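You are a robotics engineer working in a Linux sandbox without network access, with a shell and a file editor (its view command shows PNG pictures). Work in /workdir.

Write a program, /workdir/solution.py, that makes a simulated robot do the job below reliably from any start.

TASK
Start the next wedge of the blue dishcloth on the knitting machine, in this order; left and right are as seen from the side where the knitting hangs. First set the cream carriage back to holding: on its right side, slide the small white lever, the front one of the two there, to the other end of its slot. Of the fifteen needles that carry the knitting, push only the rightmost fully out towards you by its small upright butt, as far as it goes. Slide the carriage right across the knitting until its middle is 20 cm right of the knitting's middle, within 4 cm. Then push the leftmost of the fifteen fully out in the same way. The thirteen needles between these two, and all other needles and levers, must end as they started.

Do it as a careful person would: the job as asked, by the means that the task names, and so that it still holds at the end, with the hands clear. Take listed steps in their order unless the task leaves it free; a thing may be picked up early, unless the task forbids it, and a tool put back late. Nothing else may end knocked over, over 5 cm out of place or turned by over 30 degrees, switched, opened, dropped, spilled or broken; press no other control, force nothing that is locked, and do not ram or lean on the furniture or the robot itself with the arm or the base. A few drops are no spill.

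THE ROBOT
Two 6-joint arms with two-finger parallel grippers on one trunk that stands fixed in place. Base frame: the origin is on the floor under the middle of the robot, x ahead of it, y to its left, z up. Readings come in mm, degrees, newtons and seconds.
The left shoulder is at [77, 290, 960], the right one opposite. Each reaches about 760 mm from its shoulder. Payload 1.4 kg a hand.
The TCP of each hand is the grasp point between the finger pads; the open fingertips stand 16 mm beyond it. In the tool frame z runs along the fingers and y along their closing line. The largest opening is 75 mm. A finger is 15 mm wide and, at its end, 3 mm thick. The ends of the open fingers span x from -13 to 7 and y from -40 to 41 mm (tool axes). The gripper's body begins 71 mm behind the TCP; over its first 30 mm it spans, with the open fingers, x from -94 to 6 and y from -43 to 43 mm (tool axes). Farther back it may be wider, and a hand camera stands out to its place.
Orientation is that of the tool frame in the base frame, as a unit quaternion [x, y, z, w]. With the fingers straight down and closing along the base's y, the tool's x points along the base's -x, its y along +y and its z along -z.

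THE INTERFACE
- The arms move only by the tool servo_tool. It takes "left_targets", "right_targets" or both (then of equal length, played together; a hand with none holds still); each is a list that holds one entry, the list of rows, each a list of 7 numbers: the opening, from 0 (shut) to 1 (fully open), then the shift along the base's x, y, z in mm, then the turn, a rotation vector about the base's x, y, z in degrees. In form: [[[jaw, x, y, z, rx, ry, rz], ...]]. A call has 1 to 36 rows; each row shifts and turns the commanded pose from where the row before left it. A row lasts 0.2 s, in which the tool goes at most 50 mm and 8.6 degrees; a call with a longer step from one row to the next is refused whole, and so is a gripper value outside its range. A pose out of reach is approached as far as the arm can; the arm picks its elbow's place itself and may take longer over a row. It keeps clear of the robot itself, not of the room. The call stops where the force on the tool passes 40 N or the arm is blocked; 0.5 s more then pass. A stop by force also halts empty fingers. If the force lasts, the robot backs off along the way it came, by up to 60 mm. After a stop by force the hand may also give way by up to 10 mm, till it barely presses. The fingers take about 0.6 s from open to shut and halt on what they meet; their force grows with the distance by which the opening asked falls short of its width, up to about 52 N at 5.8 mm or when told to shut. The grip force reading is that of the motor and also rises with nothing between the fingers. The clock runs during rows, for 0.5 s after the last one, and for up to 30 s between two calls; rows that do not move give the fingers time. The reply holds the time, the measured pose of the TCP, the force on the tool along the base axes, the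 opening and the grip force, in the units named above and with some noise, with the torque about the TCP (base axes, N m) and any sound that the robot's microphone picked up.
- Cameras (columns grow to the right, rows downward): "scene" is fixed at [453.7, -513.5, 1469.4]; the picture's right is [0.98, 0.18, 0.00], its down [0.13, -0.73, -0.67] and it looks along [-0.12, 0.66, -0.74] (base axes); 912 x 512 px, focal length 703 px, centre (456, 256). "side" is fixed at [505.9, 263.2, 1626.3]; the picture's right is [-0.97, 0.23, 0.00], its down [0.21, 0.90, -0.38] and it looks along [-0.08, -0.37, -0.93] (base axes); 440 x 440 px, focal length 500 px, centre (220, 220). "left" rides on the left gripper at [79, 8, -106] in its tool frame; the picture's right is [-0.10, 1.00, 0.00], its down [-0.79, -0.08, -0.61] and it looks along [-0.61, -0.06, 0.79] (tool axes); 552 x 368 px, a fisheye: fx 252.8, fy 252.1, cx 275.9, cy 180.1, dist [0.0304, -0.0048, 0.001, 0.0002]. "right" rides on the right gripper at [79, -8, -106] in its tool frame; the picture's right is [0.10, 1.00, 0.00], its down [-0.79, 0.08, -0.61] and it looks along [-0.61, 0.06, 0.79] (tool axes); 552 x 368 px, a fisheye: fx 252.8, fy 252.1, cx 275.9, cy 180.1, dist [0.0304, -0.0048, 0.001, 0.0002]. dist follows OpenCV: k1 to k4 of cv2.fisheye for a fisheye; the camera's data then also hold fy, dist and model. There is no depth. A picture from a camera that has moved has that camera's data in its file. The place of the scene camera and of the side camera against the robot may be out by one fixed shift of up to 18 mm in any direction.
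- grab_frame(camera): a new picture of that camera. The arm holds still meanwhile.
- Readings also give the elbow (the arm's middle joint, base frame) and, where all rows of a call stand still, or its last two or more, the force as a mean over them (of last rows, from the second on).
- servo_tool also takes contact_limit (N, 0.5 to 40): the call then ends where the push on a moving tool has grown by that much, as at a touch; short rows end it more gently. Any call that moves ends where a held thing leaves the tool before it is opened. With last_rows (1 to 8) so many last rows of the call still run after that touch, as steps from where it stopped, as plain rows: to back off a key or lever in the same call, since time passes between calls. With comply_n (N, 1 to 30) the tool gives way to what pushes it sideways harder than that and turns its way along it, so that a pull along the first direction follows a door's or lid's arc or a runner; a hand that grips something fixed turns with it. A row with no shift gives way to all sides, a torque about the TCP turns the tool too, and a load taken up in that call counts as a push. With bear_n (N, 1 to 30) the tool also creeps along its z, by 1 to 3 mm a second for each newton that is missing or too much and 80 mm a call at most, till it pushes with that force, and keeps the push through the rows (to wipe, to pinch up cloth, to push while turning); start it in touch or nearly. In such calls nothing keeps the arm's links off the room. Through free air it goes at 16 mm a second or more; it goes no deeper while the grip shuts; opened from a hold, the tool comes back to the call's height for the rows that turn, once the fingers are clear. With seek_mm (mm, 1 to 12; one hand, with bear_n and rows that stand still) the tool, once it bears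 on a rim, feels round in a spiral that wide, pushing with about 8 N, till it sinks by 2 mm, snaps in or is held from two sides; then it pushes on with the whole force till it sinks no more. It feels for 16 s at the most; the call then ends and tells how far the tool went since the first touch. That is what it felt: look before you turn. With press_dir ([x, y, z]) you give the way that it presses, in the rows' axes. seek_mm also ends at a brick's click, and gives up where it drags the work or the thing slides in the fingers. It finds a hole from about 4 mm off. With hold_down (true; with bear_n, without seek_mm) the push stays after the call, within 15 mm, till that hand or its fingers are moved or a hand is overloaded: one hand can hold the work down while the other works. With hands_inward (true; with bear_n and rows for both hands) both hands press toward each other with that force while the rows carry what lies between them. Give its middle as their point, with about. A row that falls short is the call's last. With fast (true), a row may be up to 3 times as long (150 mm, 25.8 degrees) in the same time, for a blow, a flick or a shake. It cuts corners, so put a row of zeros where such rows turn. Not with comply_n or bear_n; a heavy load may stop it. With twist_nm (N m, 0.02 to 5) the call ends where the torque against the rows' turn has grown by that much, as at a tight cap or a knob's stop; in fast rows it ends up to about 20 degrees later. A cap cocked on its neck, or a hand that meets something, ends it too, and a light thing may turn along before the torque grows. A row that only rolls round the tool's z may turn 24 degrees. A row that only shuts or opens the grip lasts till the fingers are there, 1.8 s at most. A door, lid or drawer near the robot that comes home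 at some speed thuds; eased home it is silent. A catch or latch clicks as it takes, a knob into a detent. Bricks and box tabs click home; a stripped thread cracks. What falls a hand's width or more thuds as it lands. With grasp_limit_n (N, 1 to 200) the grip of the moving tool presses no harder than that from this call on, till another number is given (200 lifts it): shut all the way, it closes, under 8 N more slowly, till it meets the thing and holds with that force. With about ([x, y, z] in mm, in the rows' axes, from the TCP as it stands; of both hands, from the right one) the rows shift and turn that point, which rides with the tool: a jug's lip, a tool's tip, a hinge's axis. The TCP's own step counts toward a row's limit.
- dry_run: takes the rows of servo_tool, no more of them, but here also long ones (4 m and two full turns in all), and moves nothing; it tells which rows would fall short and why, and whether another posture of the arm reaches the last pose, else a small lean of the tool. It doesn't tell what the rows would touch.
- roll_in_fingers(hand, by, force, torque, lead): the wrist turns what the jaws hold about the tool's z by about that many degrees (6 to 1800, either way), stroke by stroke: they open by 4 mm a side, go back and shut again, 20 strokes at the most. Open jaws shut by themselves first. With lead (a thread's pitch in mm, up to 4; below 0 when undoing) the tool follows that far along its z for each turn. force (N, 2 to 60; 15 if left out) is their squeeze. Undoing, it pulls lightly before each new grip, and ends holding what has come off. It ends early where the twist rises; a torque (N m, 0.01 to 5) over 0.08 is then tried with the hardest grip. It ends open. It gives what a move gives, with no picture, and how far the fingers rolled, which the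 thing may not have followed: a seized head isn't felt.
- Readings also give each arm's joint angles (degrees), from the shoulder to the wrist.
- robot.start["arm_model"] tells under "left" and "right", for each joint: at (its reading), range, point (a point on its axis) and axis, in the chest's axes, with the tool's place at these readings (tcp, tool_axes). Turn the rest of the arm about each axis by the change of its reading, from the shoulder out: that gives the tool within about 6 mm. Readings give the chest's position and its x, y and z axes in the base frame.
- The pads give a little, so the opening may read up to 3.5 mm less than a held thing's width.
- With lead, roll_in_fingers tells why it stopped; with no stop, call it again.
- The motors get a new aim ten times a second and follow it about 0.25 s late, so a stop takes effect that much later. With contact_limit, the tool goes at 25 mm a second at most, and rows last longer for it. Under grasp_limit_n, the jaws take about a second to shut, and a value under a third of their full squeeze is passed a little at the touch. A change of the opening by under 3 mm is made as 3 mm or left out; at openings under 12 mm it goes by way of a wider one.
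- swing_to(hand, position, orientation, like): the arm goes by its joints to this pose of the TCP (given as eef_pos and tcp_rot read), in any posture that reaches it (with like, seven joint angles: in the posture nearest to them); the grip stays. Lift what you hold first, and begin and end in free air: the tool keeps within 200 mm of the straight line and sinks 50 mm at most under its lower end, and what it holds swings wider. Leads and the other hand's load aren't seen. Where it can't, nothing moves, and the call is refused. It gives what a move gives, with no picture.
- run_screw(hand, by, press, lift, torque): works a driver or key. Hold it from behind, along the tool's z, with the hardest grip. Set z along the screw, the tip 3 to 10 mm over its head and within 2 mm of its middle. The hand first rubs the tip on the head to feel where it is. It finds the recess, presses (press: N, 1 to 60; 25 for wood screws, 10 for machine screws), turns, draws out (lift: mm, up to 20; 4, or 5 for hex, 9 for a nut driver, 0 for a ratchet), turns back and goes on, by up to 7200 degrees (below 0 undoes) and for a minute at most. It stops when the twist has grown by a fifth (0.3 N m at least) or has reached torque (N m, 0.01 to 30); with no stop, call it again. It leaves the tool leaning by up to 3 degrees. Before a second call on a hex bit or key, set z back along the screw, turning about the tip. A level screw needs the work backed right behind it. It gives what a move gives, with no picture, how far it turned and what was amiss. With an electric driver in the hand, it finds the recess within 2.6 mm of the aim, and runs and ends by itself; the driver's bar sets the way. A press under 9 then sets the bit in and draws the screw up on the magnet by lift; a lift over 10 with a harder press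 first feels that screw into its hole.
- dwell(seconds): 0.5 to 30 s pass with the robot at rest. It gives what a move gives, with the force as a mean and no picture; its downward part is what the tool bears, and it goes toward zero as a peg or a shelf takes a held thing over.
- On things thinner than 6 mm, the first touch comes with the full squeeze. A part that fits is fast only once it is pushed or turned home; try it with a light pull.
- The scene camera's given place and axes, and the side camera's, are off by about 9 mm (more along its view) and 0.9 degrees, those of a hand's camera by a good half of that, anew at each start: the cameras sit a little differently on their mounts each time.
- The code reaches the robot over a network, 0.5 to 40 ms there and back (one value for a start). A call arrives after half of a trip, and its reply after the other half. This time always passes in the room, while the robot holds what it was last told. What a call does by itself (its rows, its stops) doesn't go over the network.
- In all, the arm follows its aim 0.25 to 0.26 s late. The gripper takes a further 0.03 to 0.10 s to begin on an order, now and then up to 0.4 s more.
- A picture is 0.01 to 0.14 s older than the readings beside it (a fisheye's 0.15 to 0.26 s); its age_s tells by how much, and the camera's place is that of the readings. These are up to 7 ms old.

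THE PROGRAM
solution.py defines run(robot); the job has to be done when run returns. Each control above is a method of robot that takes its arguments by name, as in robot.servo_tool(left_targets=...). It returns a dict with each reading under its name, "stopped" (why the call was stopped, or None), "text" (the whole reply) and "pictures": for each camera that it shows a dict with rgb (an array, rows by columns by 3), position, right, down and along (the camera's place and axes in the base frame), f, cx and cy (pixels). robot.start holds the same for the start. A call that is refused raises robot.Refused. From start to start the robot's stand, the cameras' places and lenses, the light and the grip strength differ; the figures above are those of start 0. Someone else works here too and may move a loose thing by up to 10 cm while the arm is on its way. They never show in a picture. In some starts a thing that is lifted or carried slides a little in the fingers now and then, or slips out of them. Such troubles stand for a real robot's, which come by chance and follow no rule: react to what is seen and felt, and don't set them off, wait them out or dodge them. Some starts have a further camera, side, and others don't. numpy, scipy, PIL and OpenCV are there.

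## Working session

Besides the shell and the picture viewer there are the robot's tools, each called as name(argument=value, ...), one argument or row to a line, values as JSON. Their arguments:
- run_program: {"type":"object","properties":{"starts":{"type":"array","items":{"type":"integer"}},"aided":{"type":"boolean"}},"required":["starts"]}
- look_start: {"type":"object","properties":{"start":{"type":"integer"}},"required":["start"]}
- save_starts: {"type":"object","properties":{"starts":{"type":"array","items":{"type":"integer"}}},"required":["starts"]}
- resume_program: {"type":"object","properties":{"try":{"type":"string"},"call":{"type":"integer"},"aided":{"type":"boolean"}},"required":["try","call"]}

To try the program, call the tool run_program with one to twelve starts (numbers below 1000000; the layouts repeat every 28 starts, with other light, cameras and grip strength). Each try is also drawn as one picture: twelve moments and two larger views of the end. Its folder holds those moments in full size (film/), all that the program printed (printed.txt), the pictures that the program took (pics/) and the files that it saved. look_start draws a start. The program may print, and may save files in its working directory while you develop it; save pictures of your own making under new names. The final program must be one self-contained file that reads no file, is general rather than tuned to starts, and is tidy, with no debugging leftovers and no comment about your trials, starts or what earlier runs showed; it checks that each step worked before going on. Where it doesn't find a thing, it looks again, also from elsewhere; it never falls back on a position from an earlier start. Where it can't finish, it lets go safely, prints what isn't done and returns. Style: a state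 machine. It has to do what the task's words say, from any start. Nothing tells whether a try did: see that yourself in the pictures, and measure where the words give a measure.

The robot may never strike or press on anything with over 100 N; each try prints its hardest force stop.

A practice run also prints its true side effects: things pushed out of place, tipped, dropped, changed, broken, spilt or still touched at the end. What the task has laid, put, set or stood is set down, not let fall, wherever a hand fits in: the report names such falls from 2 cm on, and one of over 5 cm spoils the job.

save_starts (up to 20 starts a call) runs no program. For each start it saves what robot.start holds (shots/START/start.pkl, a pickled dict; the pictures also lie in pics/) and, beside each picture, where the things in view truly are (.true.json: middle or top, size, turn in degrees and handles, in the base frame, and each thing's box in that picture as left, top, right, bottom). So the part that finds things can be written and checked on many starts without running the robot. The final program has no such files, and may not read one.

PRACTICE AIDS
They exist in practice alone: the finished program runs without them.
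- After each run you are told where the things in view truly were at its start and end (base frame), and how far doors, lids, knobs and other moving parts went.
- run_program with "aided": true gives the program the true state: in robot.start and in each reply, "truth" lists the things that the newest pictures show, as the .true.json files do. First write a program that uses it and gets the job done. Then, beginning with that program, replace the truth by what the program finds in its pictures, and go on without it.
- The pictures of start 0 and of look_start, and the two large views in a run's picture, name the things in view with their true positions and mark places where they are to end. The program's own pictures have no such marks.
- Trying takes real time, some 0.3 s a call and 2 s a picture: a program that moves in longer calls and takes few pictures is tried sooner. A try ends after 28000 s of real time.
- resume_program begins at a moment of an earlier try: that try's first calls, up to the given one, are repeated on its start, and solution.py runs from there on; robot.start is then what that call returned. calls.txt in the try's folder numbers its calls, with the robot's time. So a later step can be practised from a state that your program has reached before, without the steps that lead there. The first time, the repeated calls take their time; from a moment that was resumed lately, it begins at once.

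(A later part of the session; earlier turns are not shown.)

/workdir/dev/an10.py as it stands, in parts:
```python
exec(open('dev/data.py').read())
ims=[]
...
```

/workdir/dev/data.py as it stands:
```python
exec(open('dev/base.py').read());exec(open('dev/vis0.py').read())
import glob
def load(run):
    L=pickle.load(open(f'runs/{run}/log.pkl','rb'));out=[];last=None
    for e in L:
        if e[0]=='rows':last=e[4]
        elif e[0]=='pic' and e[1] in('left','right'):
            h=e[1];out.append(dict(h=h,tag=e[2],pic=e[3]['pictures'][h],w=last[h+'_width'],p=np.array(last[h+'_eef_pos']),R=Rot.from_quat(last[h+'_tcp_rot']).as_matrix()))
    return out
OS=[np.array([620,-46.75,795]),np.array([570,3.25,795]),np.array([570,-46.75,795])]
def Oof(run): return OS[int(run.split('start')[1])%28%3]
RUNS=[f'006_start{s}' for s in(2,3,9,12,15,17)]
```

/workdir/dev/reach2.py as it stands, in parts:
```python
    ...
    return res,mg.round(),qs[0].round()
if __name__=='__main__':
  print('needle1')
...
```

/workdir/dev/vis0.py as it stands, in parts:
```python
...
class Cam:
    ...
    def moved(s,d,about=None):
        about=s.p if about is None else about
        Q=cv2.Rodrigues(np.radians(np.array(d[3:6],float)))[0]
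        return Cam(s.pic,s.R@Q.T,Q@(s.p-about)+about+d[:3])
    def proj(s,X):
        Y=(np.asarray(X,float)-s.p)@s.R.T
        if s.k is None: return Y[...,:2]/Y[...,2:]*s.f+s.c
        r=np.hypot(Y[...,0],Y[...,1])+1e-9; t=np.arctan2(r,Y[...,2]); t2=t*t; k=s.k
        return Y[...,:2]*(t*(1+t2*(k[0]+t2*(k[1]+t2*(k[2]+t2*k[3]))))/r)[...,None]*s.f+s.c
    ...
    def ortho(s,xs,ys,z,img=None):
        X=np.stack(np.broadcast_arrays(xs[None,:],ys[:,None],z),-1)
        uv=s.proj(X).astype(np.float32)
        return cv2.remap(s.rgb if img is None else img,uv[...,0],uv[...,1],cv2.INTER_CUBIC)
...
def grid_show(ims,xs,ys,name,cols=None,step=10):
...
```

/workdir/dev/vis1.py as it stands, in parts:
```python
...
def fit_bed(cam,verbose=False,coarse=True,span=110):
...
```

View /workdir/view/a.png

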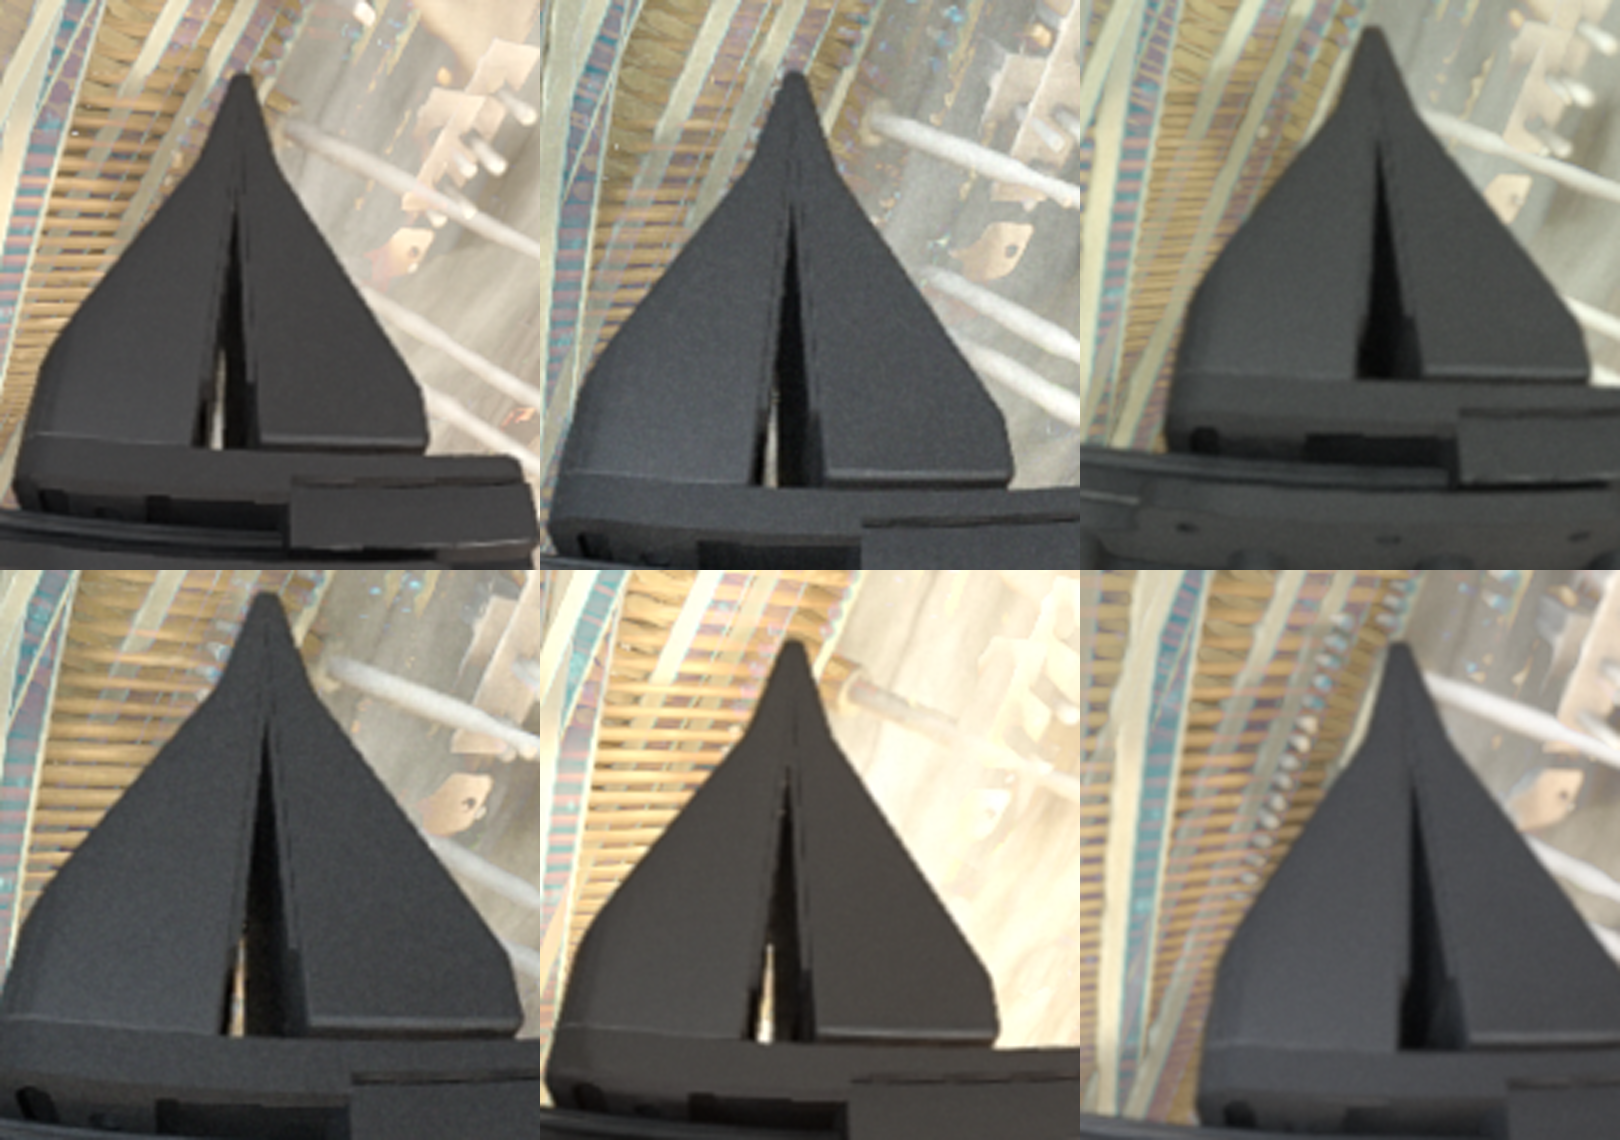

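```bash
cd /workdir; cat > dev/fing.py <<'E'
exec(open('dev/data.py').read())
def nominal(pic,h):
    sg=1 if h=='right' else -1
    R=np.array([[.097*sg,.995,0],[-.787,.077*sg,-.612],[-.609,.059*sg,.791]])
    return Cam(pic,R,np.array([79.,-8*sg,-106]))
ZS=np.array([13,-11,-30,-50.])
def outline(th,half):
    # returns points and a point a little outside for each
    X=5.5;zt=th[0];W=th[1:5];zk=th[5]
    zs=np.array([zt,zk,-30,-50]);P=[];N=[]
    for s in(-1,1):
        for z in np.r_[np.linspace(zt-2.5,zk+2,10),np.linspace(zk-3,-48,14)]:
            w=np.interp(-z,-zs,W);dw=np.interp(-z+.5,-zs,W)-np.interp(-z-.5,-zs,W)
            P.append([X,s*(half+w),z]);N.append([0,s,dw])
        if half:
            for z in np.linspace(zt-3,-30,14):
                P.append([th[6]-th[7]*(zt-z),s*half,z]);N.append([0,-s,0])
    if not half:
        for y in(-.6,-.3,0,.3,.6):P.append([X,y,zt]);N.append([0,0,1])
    P=np.array(P);N=np.array(N,float)
    return P,N
def normals(cam,P,N,th,half):
    uv=cam.proj(P);T=np.cross(N,[1,0,0.])
    inner=(P[:,0]<5)
    T[inner]=[th[7],0,1]
    t=cam.proj(P+.1*T)-uv;n=np.c_[-t[:,1],t[:,0]];n/=np.linalg.norm(n,axis=1)[:,None]
    n*=np.sign(((cam.proj(P+.1*N)-uv)*n).sum(1))[:,None]
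    return uv,n
def samp(g,uv): return ndi.map_coordinates(g,[uv[...,1],uv[...,0]],order=1,mode='nearest')
def edges(g,uv,n,r):
    s=np.arange(-r-2,r+2.01,.25)
    pr=samp(g,uv[:,None]+n[:,None]*s[None,:,None])
    gr=ndi.gaussian_filter1d(pr,2.5,axis=1,order=1)
    k=8+np.argmax((gr/ (pr+30))[:,8:-8],1)
    win=np.clip(gr,0,None)**2*(abs(np.arange(len(s))[None]-k[:,None])<=8)
    off=(win*s).sum(1)/(win.sum(1)+1e-9)
    return uv+n*off[:,None],gr[np.arange(len(k)),k]*4
TH=np.array([13,2,6,11.4,17.5,-11,-6,.87])
def coarse(cam,g,th):
    P,N=outline(th,0);uv,n=normals(cam,P,N,th,0)
    lg=np.log(cv2.GaussianBlur(g,(0,0),1)+10)
    a=np.arange(-18,18.1,1.2);G=np.stack(np.meshgrid(a,a,np.arange(-18,18.1,2)),-1).reshape(-1,3)@cam.R
    uv=cam.proj(P[None]-G[:,None])
    sc=np.clip(samp(lg,uv+2.5*n)-samp(lg,uv-2.5*n),-.6,.6).mean(1)
    return G[sc.argmax()],sc.max()
def gray(ds): return np.max([d['pic']['rgb'].astype(np.float32).mean(2) for d in ds],0)
if __name__=='__main__':
    S=[]
    for r in RUNS+['005_start0','005_start1']:
        D=load(r)
        for h in('right','left'):
            sh=[d for d in D if d['h']==h and d['w']<5][:6];op=[d for d in D if d['h']==h and d['w']>70]
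            if not sh:continue
            cam=nominal(sh[0]['pic'],h);gs=gray(sh);go=gray(op)
            t,sc=coarse(cam,gs,TH)
            S.append(dict(r=r,h=h,cam=cam,g={0:gs,37.5:go},d=np.r_[t,0,0,0]));print(r,h,t,sc)
    th=TH.copy()
    for rad in(5,3,2,2):
        for s in S:
            c=s['cam'].moved(s['d']);s['E']={}
            for half in(0,37.5):
                P,N=outline(th,half);uv,n=normals(c,P,N,th,half);e,w=edges(s['g'][half],uv,n,rad);s['E'][half]=(e,n,w>5)
        def res1(d,s,th,halves=(0,37.5)):
            c=s['cam'].moved(d);out=[]
            for half in halves:
                e,n,ok=s['E'][half];out.append((((c.proj(outline(th,half)[0])-e)*n).sum(1)/.3)*ok)
            r=np.concatenate(out)
            return np.r_[np.sign(r)*np.sqrt(2*np.log1p(r*r/2)),d[:3]/5,d[3:]/.4]
        def res(v):
            return np.concatenate([res1(v[8+6*i:14+6*i],s,v[:8]) for i,s in enumerate(S)])
        v=least_squares(res,np.r_[th,np.concatenate([s['d'] for s in S])],max_nfev=8).x
        th=v[:8]
        for i,s in enumerate(S):s['d']=v[8+6*i:14+6*i]
        print(np.round(th,2).tolist(),np.median(abs(res(v))))
    np.set_printoptions(precision=2)
    for s in S:
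        T=np.array([5.5,0,th[0]]);c=s['cam'].moved(s['d']);full=c.R@(T-c.p)
        d=least_squares(res1,s['d']*[1,1,1,0,0,0],args=(s,th,(0,))).x;c=s['cam'].moved(d);only=c.R@(T-c.p)
        d=least_squares(lambda d:res1(np.r_[d,0,0,0],s,th),s['d'][:3]).x;c=s['cam'].moved(np.r_[d,0,0,0]);t3=c.R@(T-c.p)
        print(s['r'],s['h'],s['d'],'tip',full,'shut only',only-full,'3dof',t3-full,np.median(abs(res1(s['d'],s,th))).round(2))
    print(np.mean([s['d'] for s in S],0))
    R=np.array([res1(s['d'],s,th)[:-6] for s in S]);print((np.median(R,0)*.3).round(1))
E
python dev/fing.py
```

```text
006_start2 right [  8.8   6.4 -16.4] 0.53453594
006_start2 left [  9.2  -0.3 -15.7] 0.5170858
006_start3 right [  8.6   4.  -16.4] 0.49478936
006_start3 left [  5.1   2.9 -18.6] 0.4570448
006_start9 right [  1.2  -3.7 -21.6] 0.50259763
006_start9 left [  4.1   0.4 -17.1] 0.5371424
006_start12 right [  0.8   2.3 -22.3] 0.5505963
006_start12 left [ 10.   1. -15.] 0.4767759
006_start15 right [  6.2   4.2 -13.3] 0.55285823
006_start15 left [ 10.8   2.3 -14.2] 0.4665541
006_start17 right [  5.8  -9.  -12.5] 0.47499636
006_start17 left [  7.1   1.9 -17.2] 0.3677545
005_start0 right [  8.1  -0.8 -16.4] 0.42453858
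005_start1 right [  3.7   8.1 -15.5] 0.47994104
[5.7, 1.7, 6.15, 9.3, 18.99, -19.44, -10.82, 0.7] 0.6579244613147095
[4.5, 1.75, 5.96, 9.22, 17.52, -20.69, -11.33, 0.69] 0.3933037213688133
[10.63, 1.72, 6.44, 11.77, 20.14, -17.22, -11.35, 0.68] 0.38172927581246163
[16.17, 1.69, 6.44, 14.12, 22.45, -11.38, -11.44, 0.67] 0.3458952608947081
006_start2 right [ 0.45  5.96  1.88 -0.38  0.22  0.04] tip [ -5.9  -14.77 140.32] shut only [-0.13 -0.22  2.51] 3dof [ 0.27 -0.13 -0.02] 0.36
006_start2 left [-2.84 -1.4   5.73 -0.4   0.35  0.25] tip [ -0.16 -14.21 135.63] shut only [ 0.02 -0.57  5.01] 3dof [ 0.35 -0.22  0.07] 0.41
006_start3 right [ 5.41  3.34 -4.44 -0.39 -0.31  0.15] tip [ -3.56 -15.89 148.36] shut only [  0.16   1.36 -13.47] 3dof [ 0.34  0.26 -0.23] 0.45
006_start3 left [-1.53  0.7  -3.36 -0.71 -0.13  0.14] tip [ -3.09 -19.63 143.59] shut only [-0.01 -0.11  1.23] 3dof [ 0.51 -0.04  0.01] 0.28
006_start9 right [-7.9  -1.38 -1.73 -0.07  0.13  0.47] tip [  3.36 -23.18 138.54] shut only [-0.13  0.19 -1.52] 3dof [ 0.29 -0.02 -0.17] 0.31
006_start9 left [-3.95  0.2   2.67  0.1  -0.32  0.27] tip [ -0.98 -18.52 137.26] shut only [ 0.01  0.69 -4.94] 3dof [-0.02  0.26 -0.45] 0.0
006_start12 right [  3.69   0.8  -14.55  -1.04  -1.59   0.13] tip [ -2.25 -26.9  154.83] shut only [  0.97   5.07 -29.71] 3dof [1.03 1.36 0.06] 0.08
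006_start12 left [ 2.82 -0.15 -1.57  0.14  0.59 -0.41] tip [ -0.57 -13.59 144.96] shut only [ 0.03 -0.07  1.47] 3dof [-0.28 -0.35  0.12] 0.29
006_start15 right [-5.2   5.25  6.99  0.11  0.82  0.18] tip [ -3.59 -14.59 133.1 ] shut only [-0.12 -0.47  3.56] 3dof [ 0.06 -0.48 -0.21] 0.4
006_start15 left [ 0.34  0.05  4.58 -0.24  0.42 -0.46] tip [ -1.89 -12.16 138.54] shut only [ 0.04 -0.3   2.34] 3dof [-0.08 -0.35  0.14] 0.35
006_start17 right [-5.43 -5.78  8.58  0.18  0.36  0.49] tip [  8.01 -14.04 132.15] shut only [ 0.25 -0.53  4.85] 3dof [ 0.15 -0.11 -0.28] 0.57
006_start17 left [ 0.15  0.59 -2.96 -0.64  0.39  0.63] tip [ -1.92 -16.77 144.47] shut only [-0.09  0.01  0.48] 3dof [ 0.68 -0.23  0.15] 0.41
005_start0 right [ 4.25  0.47 -4.42  0.18 -0.36 -0.06] tip [  0.37 -16.55 147.83] shut only [  0.01   1.1  -10.35] 3dof [-0.18  0.19  0.05] 0.28
005_start1 right [ 1.15  6.67 -6.22 -0.57 -0.13 -0.42] tip [ -7.68 -20.17 146.94] shut only [-0.05 -0.15  1.38] 3dof [0.14 0.01 0.1 ] 0.49
[-0.61  1.09 -0.63 -0.27  0.03  0.1 ]
[ 0.  -0.1  0.1 -0.  -0.1  0.1  0.  -0.1  0.  -0.1 -0.   0.1  0.   0.   0.1  0.1  0.  -0.  -0.1 -0.   0.   0.  -0.   0.   0.1 -0.1  0.  -0.   0.   0.   0.   0.   0.1 -0.  -0.1 -0.  -0.   0.1  0.
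 -0.   0.   0.  -0.1  0.   0.  -0.  -0.1 -0.   0.  -0.  -0.  -0.   0.   0.   0.  -0.   0.   0.   0.   0.1  0.1  0.   0.   0.   0.   0.   0.  -0.1  0.  -0.   0.   0.   0.  -0.  -0.   0.   0.   0.2
  0.1  0.1 -0.1 -0.1 -0.1  0.   0.   0.   0.   0.   0.   0.   0.   0.   0.   0.   0.   0.  -0.  -0.   0.  -0.   0.  -0.1  0.   0.   0.   0.  -0.   0.  -0.   0.   0.   0.   0.   0.   0.   0.2  0.
  0.  -0.  -0.1 -0.1 -0.1 -0.1  0.   0.   0.   0.   0.   0. ]
```

```bash
cd /workdir; sed -i 's/^TH=.*/TH=np.array([16,1.69,6.44,14.12,22.45,-11.38,-11.44,.67])/' dev/fing.py; sed -i 's/for rad in(5,3,2,2)/for rad in(5,4,3,2,2)/' dev/fing.py; python dev/fing.py
```

```text
006_start2 right [ 5.3  6.7 -4. ] 0.59948266
006_start2 left [-4.1 -1.6  9.4] 0.5934624
006_start3 right [-8.7  4.5 15.7] 0.5568206
006_start3 left [ 1.8  2.6 -8.5] 0.5513532
006_start9 right [-9.8 -1.5  2.7] 0.5730061
006_start9 left [-8.3 -0.8  8.8] 0.5936726
006_start12 right [-11.8   3.6   5.8] 0.5810043
006_start12 left [ 5.5  0.5 -3.3] 0.5738668
006_start15 right [0.2 4.8 2.3] 0.6
006_start15 left [10.3  2.2 -9.6] 0.5426529
006_start17 right [-4.9 -6.8  9.4] 0.54059434
006_start17 left [ 5.   1.7 -8.6] 0.4358508
005_start0 right [ 2.4 -0.2 -3.2] 0.50687575
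005_start1 right [ 1.6  8.3 -6.9] 0.5918606
[13.29, 1.64, 6.36, 13.1, 21.38, -13.76, -11.8, 0.67] 0.45219905995210513
[12.65, 1.65, 6.36, 12.82, 21.07, -14.45, -11.72, 0.68] 0.37159188793455394
[12.16, 1.65, 6.35, 12.61, 20.87, -14.9, -11.77, 0.67] 0.36164784101102726
[11.98, 1.65, 6.35, 12.54, 20.82, -15.06, -11.8, 0.67] 0.3560244734528004
[11.88, 1.64, 6.35, 12.5, 20.79, -15.14, -11.81, 0.67] 0.3535979923127255
006_start2 right [ 0.79  6.02 -1.75 -0.35 -0.03  0.05] tip [ -5.87 -14.71 139.94] shut only [-0.01  0.08 -0.43] 3dof [ 0.22 -0.02  0.03] 0.29
006_start2 left [-2.57 -1.48  2.13 -0.4   0.13  0.22] tip [ -0.15 -14.1  135.18] shut only [ 0.   -0.39  2.74] 3dof [ 0.34 -0.13 -0.  ] 0.32
006_start3 right [-5.75  4.47  5.18 -0.42  0.58  0.58] tip [ -3.29 -14.09 130.74] shut only [-0.04 -0.01  0.26] 3dof [ 0.51 -0.29  0.1 ] 0.42
006_start3 left [-1.25  0.61 -6.99 -0.74 -0.34  0.12] tip [ -3.1  -19.53 143.17] shut only [ 0.06  0.21 -1.4 ] 3dof [ 0.51  0.02 -0.04] 0.28
006_start9 right [-7.36 -1.45 -5.36 -0.14 -0.18  0.5 ] tip [  3.34 -23.13 138.22] shut only [-0.18  0.63 -4.14] 3dof [ 0.31  0.12 -0.21] 0.36
006_start9 left [-9.47 -1.25  5.8  -0.1   0.19 -0.24] tip [ -0.97 -17.22 128.1 ] shut only [ 0.05 -0.16  1.15] 3dof [-0.05 -0.11 -0.03] 0.31
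006_start12 right [-17.07   3.67   9.67  -0.14   0.27   0.31] tip [ -1.15 -20.92 120.3 ] shut only [-0.02 -0.07  0.4 ] 3dof [ 0.23 -0.15 -0.07] 0.37
006_start12 left [ 3.18 -0.17 -5.13  0.16  0.34 -0.43] tip [ -0.56 -13.51 144.53] shut only [ 0.03  0.08 -0.56] 3dof [-0.29 -0.16  0.02] 0.28
006_start15 right [-4.88  5.28  3.34  0.11  0.57  0.2 ] tip [ -3.57 -14.52 132.71] shut only [-0.06 -0.25  1.36] 3dof [ 0.04 -0.3  -0.22] 0.43
006_start15 left [ 0.54  0.04  0.83 -0.24  0.27 -0.47] tip [ -1.89 -12.04 138.2 ] shut only [ 0.07 -0.1  -0.63] 3dof [-0.08 -0.23  0.1 ] 0.3
006_start17 right [-5.03 -5.74  4.95  0.16  0.08  0.54] tip [  7.99 -13.98 131.8 ] shut only [ 0.15 -0.35  2.93] 3dof [ 0.14 -0.04 -0.18] 0.57
006_start17 left [ 0.43  0.59 -6.57 -0.63  0.19  0.62] tip [ -1.91 -16.65 144.04] shut only [-0.04  0.28 -2.31] 3dof [ 0.65 -0.12  0.1 ] 0.37
005_start0 right [-5.21  0.79  3.44  0.28  0.31 -0.56] tip [  0.39 -14.94 132.62] shut only [-0.02 -0.11  1.39] 3dof [-0.34 -0.18  0.38] 0.42
005_start1 right [ 1.51  6.62 -9.82 -0.61 -0.37 -0.41] tip [ -7.68 -20.09 146.54] shut only [ 0.13  0.27 -1.77] 3dof [0.1  0.01 0.4 ] 0.34
[-3.72  1.29 -0.02 -0.22  0.14  0.07]
[ 0.  -0.   0.  -0.  -0.   0.  -0.  -0.1 -0.  -0.   0.   0.1  0.  -0.  -0.   0.  -0.1  0.1 -0.  -0.   0.1  0.  -0.1 -0.   0.  -0.1  0.1 -0.1  0.1  0.   0.   0.  -0.  -0.  -0.  -0.  -0.1  0.   0.
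  0.   0.1 -0.   0.   0.  -0.   0.   0.   0.1 -0.   0.  -0.   0.   0.   0.1  0.   0.  -0.   0.   0.   0.   0.1 -0.   0.1 -0.1  0.   0.  -0.  -0.1 -0.  -0.1 -0.   0.  -0.1 -0.  -0.  -0.   0.1  0.3
  0.1  0.  -0.1 -0.1 -0.1  0.   0.   0.1  0.   0.   0.   0.   0.2 -0.   0.  -0.  -0.   0.   0.1 -0.   0.   0.   0.  -0.   0.  -0.  -0.  -0.  -0.  -0.  -0.  -0.  -0.   0.  -0.1 -0.   0.   0.3  0.2
  0.  -0.2 -0.2 -0.1 -0.1 -0.1 -0.1  0.1  0.1  0.1  0.   0. ]
```

```bash
cd /workdir; cat > dev/an11.py <<'E'
exec(open('dev/data.py').read());exec(open('dev/vis1.py').read())
xs=np.arange(-15,40,.25);ys=np.arange(110,-50,-.25)
ims=[];C={}
for r in RUNS:
    D=load(r);O=Oof(r)
    for i in(0,1,4):
        c=Cam(D[i]['pic']);c.p=c.p-O
        c2=fit_bed(c);C[r,i]=(c2.R,c2.p)
        print(r,i,c2.p-c.p,Rot.from_matrix(c2.R.T@c.R).as_rotvec(degrees=True),c2.p)
        ims.append(c2.ortho(xs,ys,7.4))
grid_show(ims,xs,ys,'view/a.png',9)
E
python dev/an11.py
```

```text
006_start2 0 [-6.7  0.  -7.6] [-3.9 -0.6  4.3] [-248.7  -22.3  235. ]
006_start2 1 [-5.1  9.7 -6.8] [-4.3  0.2  4.2] [-115.2   11.1  164. ]
006_start2 4 [-4.2  6.6 -7. ] [-4.2  0.   4. ] [-93.   40.3 141.3]
006_start3 0 [15.1  3.  -8.9] [-0.5  4.  -0.9] [-277.9  -19.   233.7]
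006_start3 1 [13.6  4.8 -9.8] [-0.3  3.6 -0.9] [-92.2   6.1 162. ]
006_start3 4 [ 16.    0.1 -10.7] [-0.3  3.8 -1. ] [-71.5  34.  138.4]
006_start9 0 [-12.6  -5.8   4. ] [-0.3 -1.7  1.1] [-304.1  -26.3  246.2]
006_start9 1 [-9.4  2.9  3.9] [-0.9 -1.3  0.3] [-116.4    5.3  176.8]
006_start9 4 [-8.8 -0.8  4. ] [-0.8 -1.2  0.2] [-97.   34.2 152.5]
006_start12 0 [ 11.7  -2.  -18.6] [-1.4  2.4  1.1] [-282.3  -21.7  223.2]
006_start12 1 [ 13.8   4.9 -15.7] [-1.6  3.1  1. ] [-94.9   9.9 158.7]
006_start12 4 [ 16.3   0.1 -16. ] [-1.4  3.3  0.9] [-72.9  35.9 132.7]
006_start15 0 [  9.9  12.6 -10.1] [-2.4  2.3 -0.2] [-280.4   -8.7  233.8]
006_start15 1 [ 8.5 10.  -9.7] [-2.4  2.5  0. ] [-97.7  12.4 163.4]
006_start15 4 [10.   6.6 -9.5] [-2.3  2.5 -0.2] [-76.3  41.1 139.8]
006_start17 0 [-3.  12.1 -9.3] [-0.4 -0.  -2.2] [-245.    -8.6  234.9]
006_start17 1 [-1.4  7.  -8.9] [-0.7  0.5 -2.3] [-108.7    9.   159.9]
006_start17 4 [-0.2  4.1 -8.9] [-0.5  0.6 -2.5] [-88.3  37.7 136.9]
```

View /workdir/view/a.png

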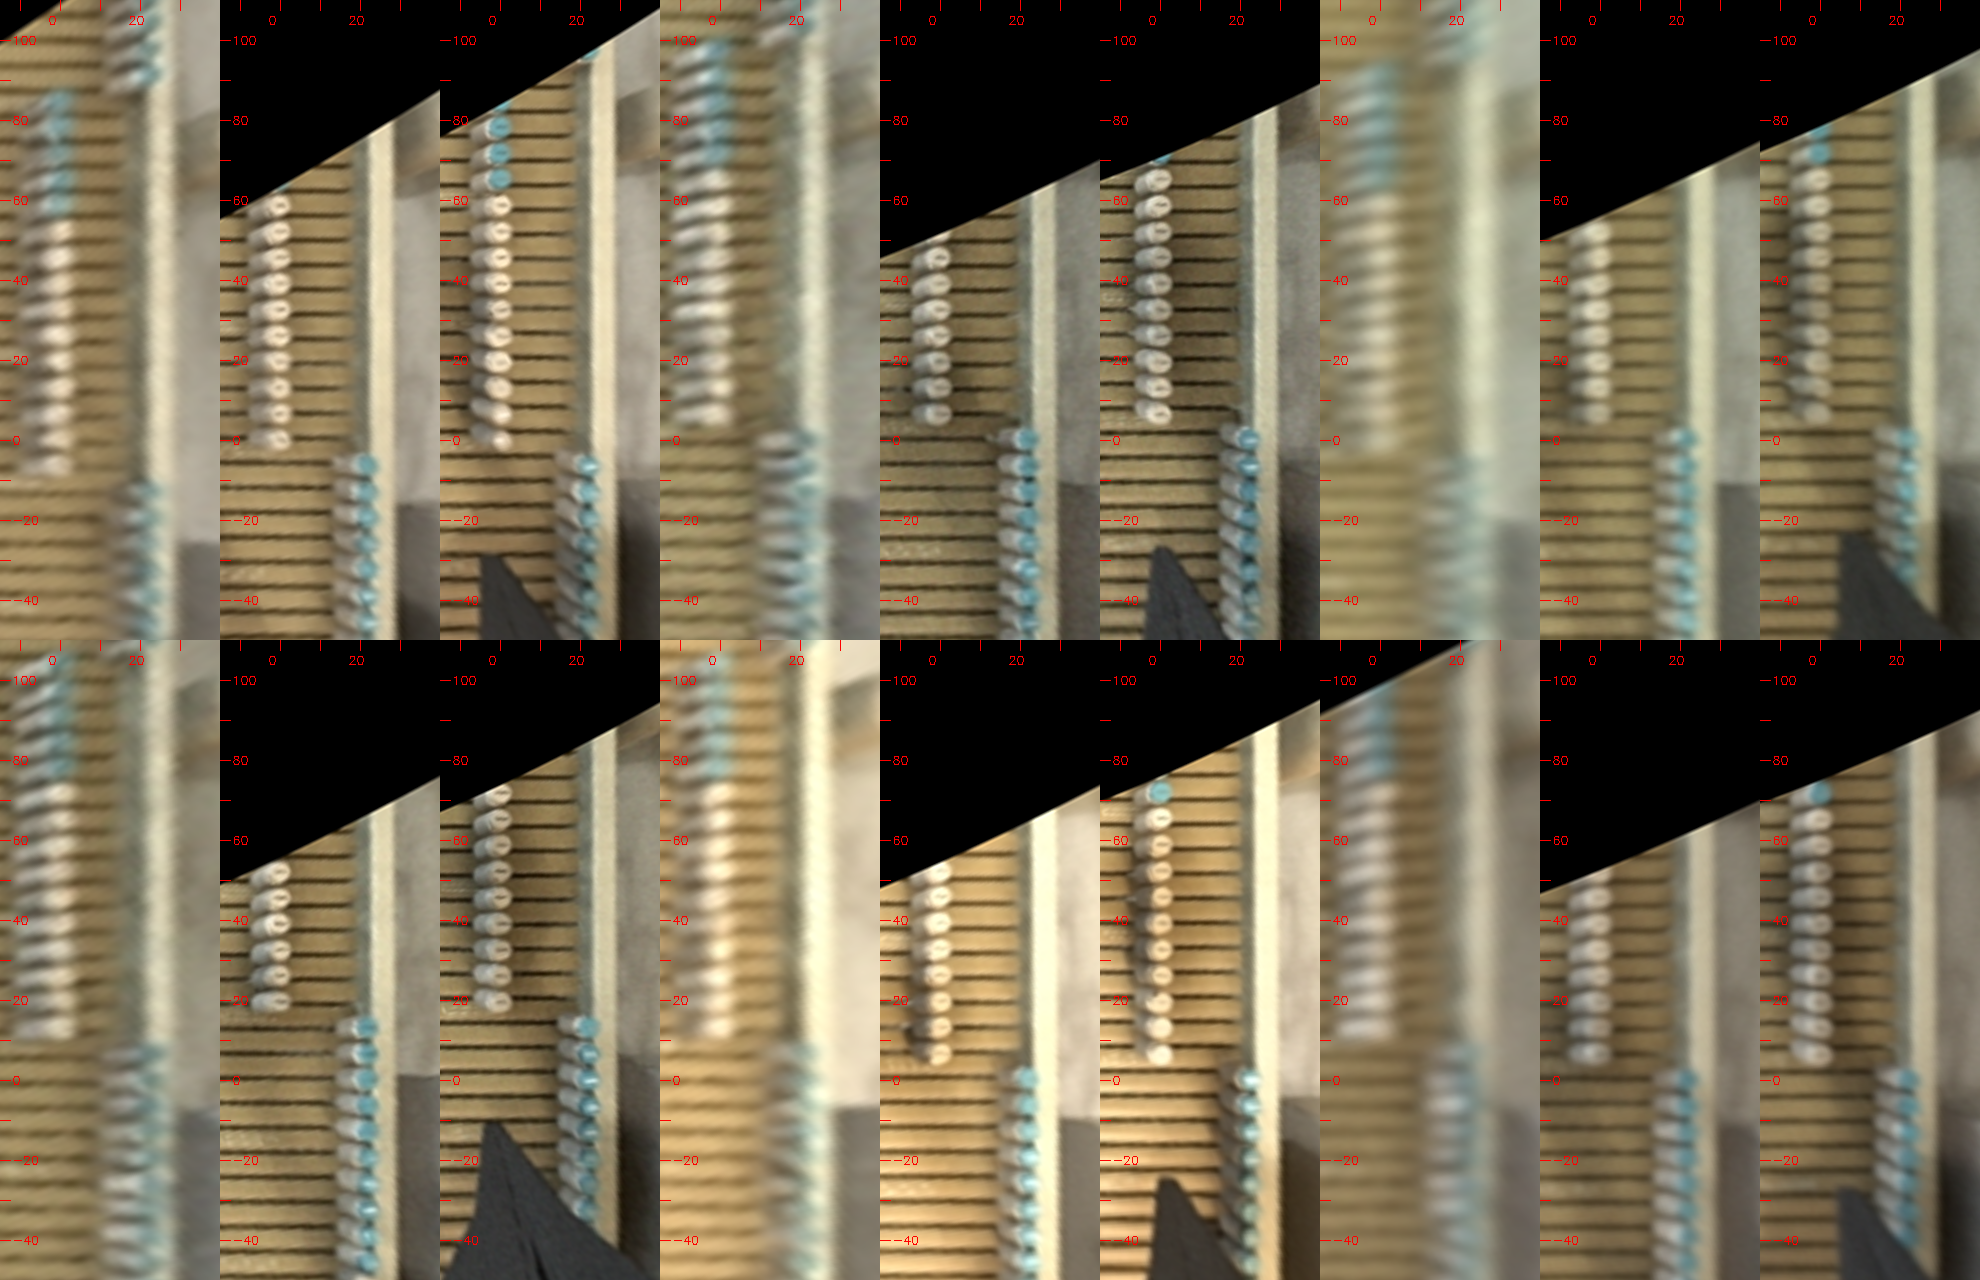

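```bash
cd /workdir; cat > dev/an12.py <<'E'
exec(open('dev/data.py').read());exec(open('dev/vis1.py').read())
xs=np.arange(-90,10,.33);ys=np.arange(205,125,-.33)
ims=[];C={}
for r in RUNS:
    D=load(r);O=Oof(r)
    for i in(5,6,7):
        c=Cam(D[i]['pic']);c.p=c.p-O
        c2=fit_bed(c);C[r,i]=(c2.R,c2.p)
        print(r,i,c2.p-c.p,Rot.from_matrix(c2.R.T@c.R).as_rotvec(degrees=True),c2.p)
        ims.append(c2.ortho(xs,ys,25))
grid_show(ims,xs,ys,'view/a.png',6)
E
python dev/an12.py
```

```text
006_start2 5 [-2.5  5.4 -8.4] [-4.4 -2.2  2.1] [-177.8   82.3  156.3]
006_start2 6 [-2.3  4.7 -8.5] [-4.4 -2.1  2.4] [-188.1  118.6  131.5]
006_start2 7 [ -7.9   6.9 -18.3] [-5.  -5.2  2. ] [-199.  139.  109.]
006_start3 5 [19.3  3.6 -9.1] [-0.8  4.1 -0.7] [-157.5   80.3  158. ]
006_start3 6 [ 17.7   3.9 -12.1] [-1.5  3.4 -0.8] [-168.8  119.9  129.2]
006_start3 7 [ 17.5   8.2 -13.3] [-3.8  2.9 -0.9] [-174.4  140.7  114.9]
006_start9 5 [-7.2  3.3  0.1] [-0.6 -1.7 -0.1] [-182.6   81.9  165.2]
006_start9 6 [-6.1  2.5  0.5] [-0.5 -0.9  0.2] [-191.8  117.8  140.1]
006_start9 7 [-2.9 -0.7  3.6] [0.  0.6 0.8] [-193.1  131.4  131.9]
006_start12 5 [ 25.    7.1 -16.4] [-2.1  2.3  0.7] [-151.2   86.   149.6]
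006_start12 6 [ 24.    7.6 -18.6] [-2.7  2.   0.6] [-162.6  123.3  121.3]
006_start12 7 [ 25.3  -0.2 -19.3] [-2.5  2.1  0.7] [-168.4  133.   108.2]
006_start15 5 [13.6 10.1 -7.8] [-2.5  2.3 -0.8] [-162.2   89.1  158.1]
006_start15 6 [14.6  9.3 -7.4] [-2.6  2.8 -0.5] [-170.1  126.6  133.5]
006_start15 7 [ 12.9   7.4 -11.8] [-1.9  1.5 -0.8] [-175.9  142.5  116.5]
006_start17 5 [ 2.1  6.6 -9.3] [-0.2  1.2 -2.4] [-175.5   82.8  155.1]
006_start17 6 [ 2.6  5.8 -8.8] [-0.3  1.7 -2.3] [-184.2  119.1  129.5]
006_start17 7 [  2.1   5.8 -10.4] [-0.3  1.3 -2.3] [-188.3  135.8  116.5]
```

View /workdir/view/a.png

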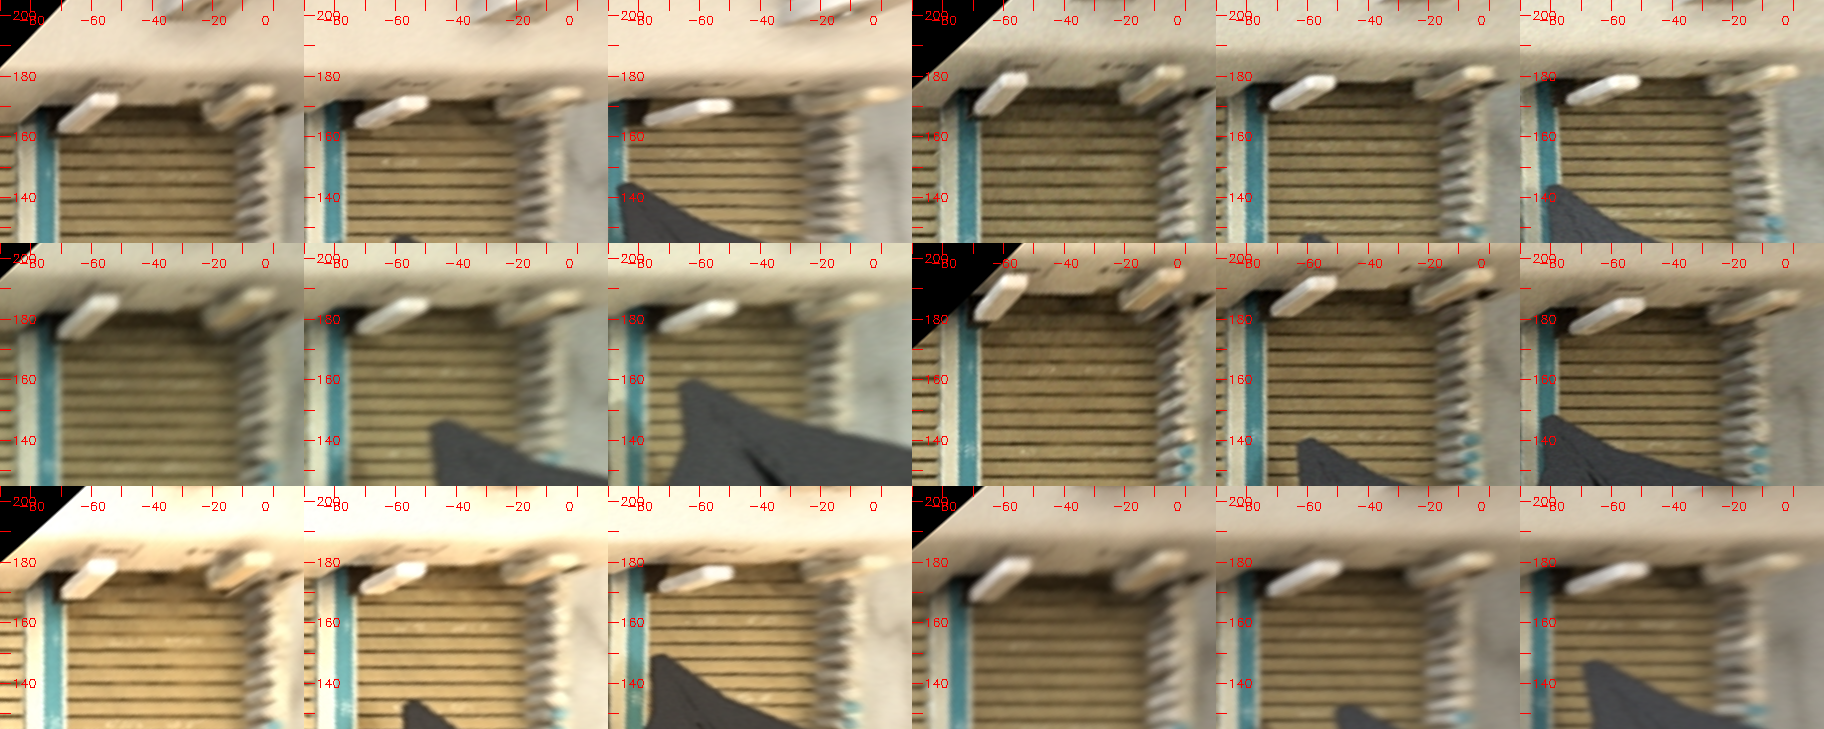

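```bash
cd /workdir; cat > dev/an13.py <<'E'
exec(open('dev/data.py').read());exec(open('dev/vis1.py').read())
ims=[]
D=[d for d in load('005_start0') if d['tag']=='lever'];O=Oof('005_start0')
D2=load('006_start3')[5:8]
for d in D[1:]+D2[:2]:
    c=Cam(d['pic']);c.p=c.p-O
    c2=fit_bed(c);print(c2.p-c.p,Rot.from_matrix(c2.R.T@c.R).as_rotvec(degrees=True),c2.p)
    u=np.round(c2.proj([-55,170,20])).astype(int);u[1]=max(u[1],35)
    k=8;im=cv2.resize(c.rgb[u[1]-35:u[1]+35,u[0]-35:u[0]+35,::-1],None,fx=k,fy=k,interpolation=cv2.INTER_CUBIC)
    B=np.array([[x,y,z] for x in(-63,-55) for y in(165,171) for z in(12,30)])
    U=((c2.proj(B)-u+35+.5)*k).astype(int)
    for i in range(8):
        for j in range(i):
            if (B[i]!=B[j]).sum()==1: cv2.line(im,tuple(U[i]),tuple(U[j]),(0,0,255),1)
    ims.append(im)
cv2.imwrite('view/a.png',np.vstack([np.hstack(ims[i:i+3]) for i in range(0,6,3)]))
E
python dev/an13.py
```

```text
[ 7.1  6.3 -5.6] [-1.3  1.1 -0.2] [-177.8  112.4  143.9]
[  4.3   7.4 -10.4] [-1.6 -0.6 -0.5] [-188.5  143.   115.3]
[ 4.5  5.9 -4.4] [-1.3  1.  -0.3] [-199.2   96.2   87.7]
[ 1.   1.5 -3.6] [-1.4  0.4 -0.5] [-145.2    1.1  101.6]
[19.3  3.6 -9.1] [-0.8  4.1 -0.7] [-157.5   80.3  158. ]
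[ 17.7   3.9 -12.1] [-1.5  3.4 -0.8] [-168.8  119.9  129.2]
```

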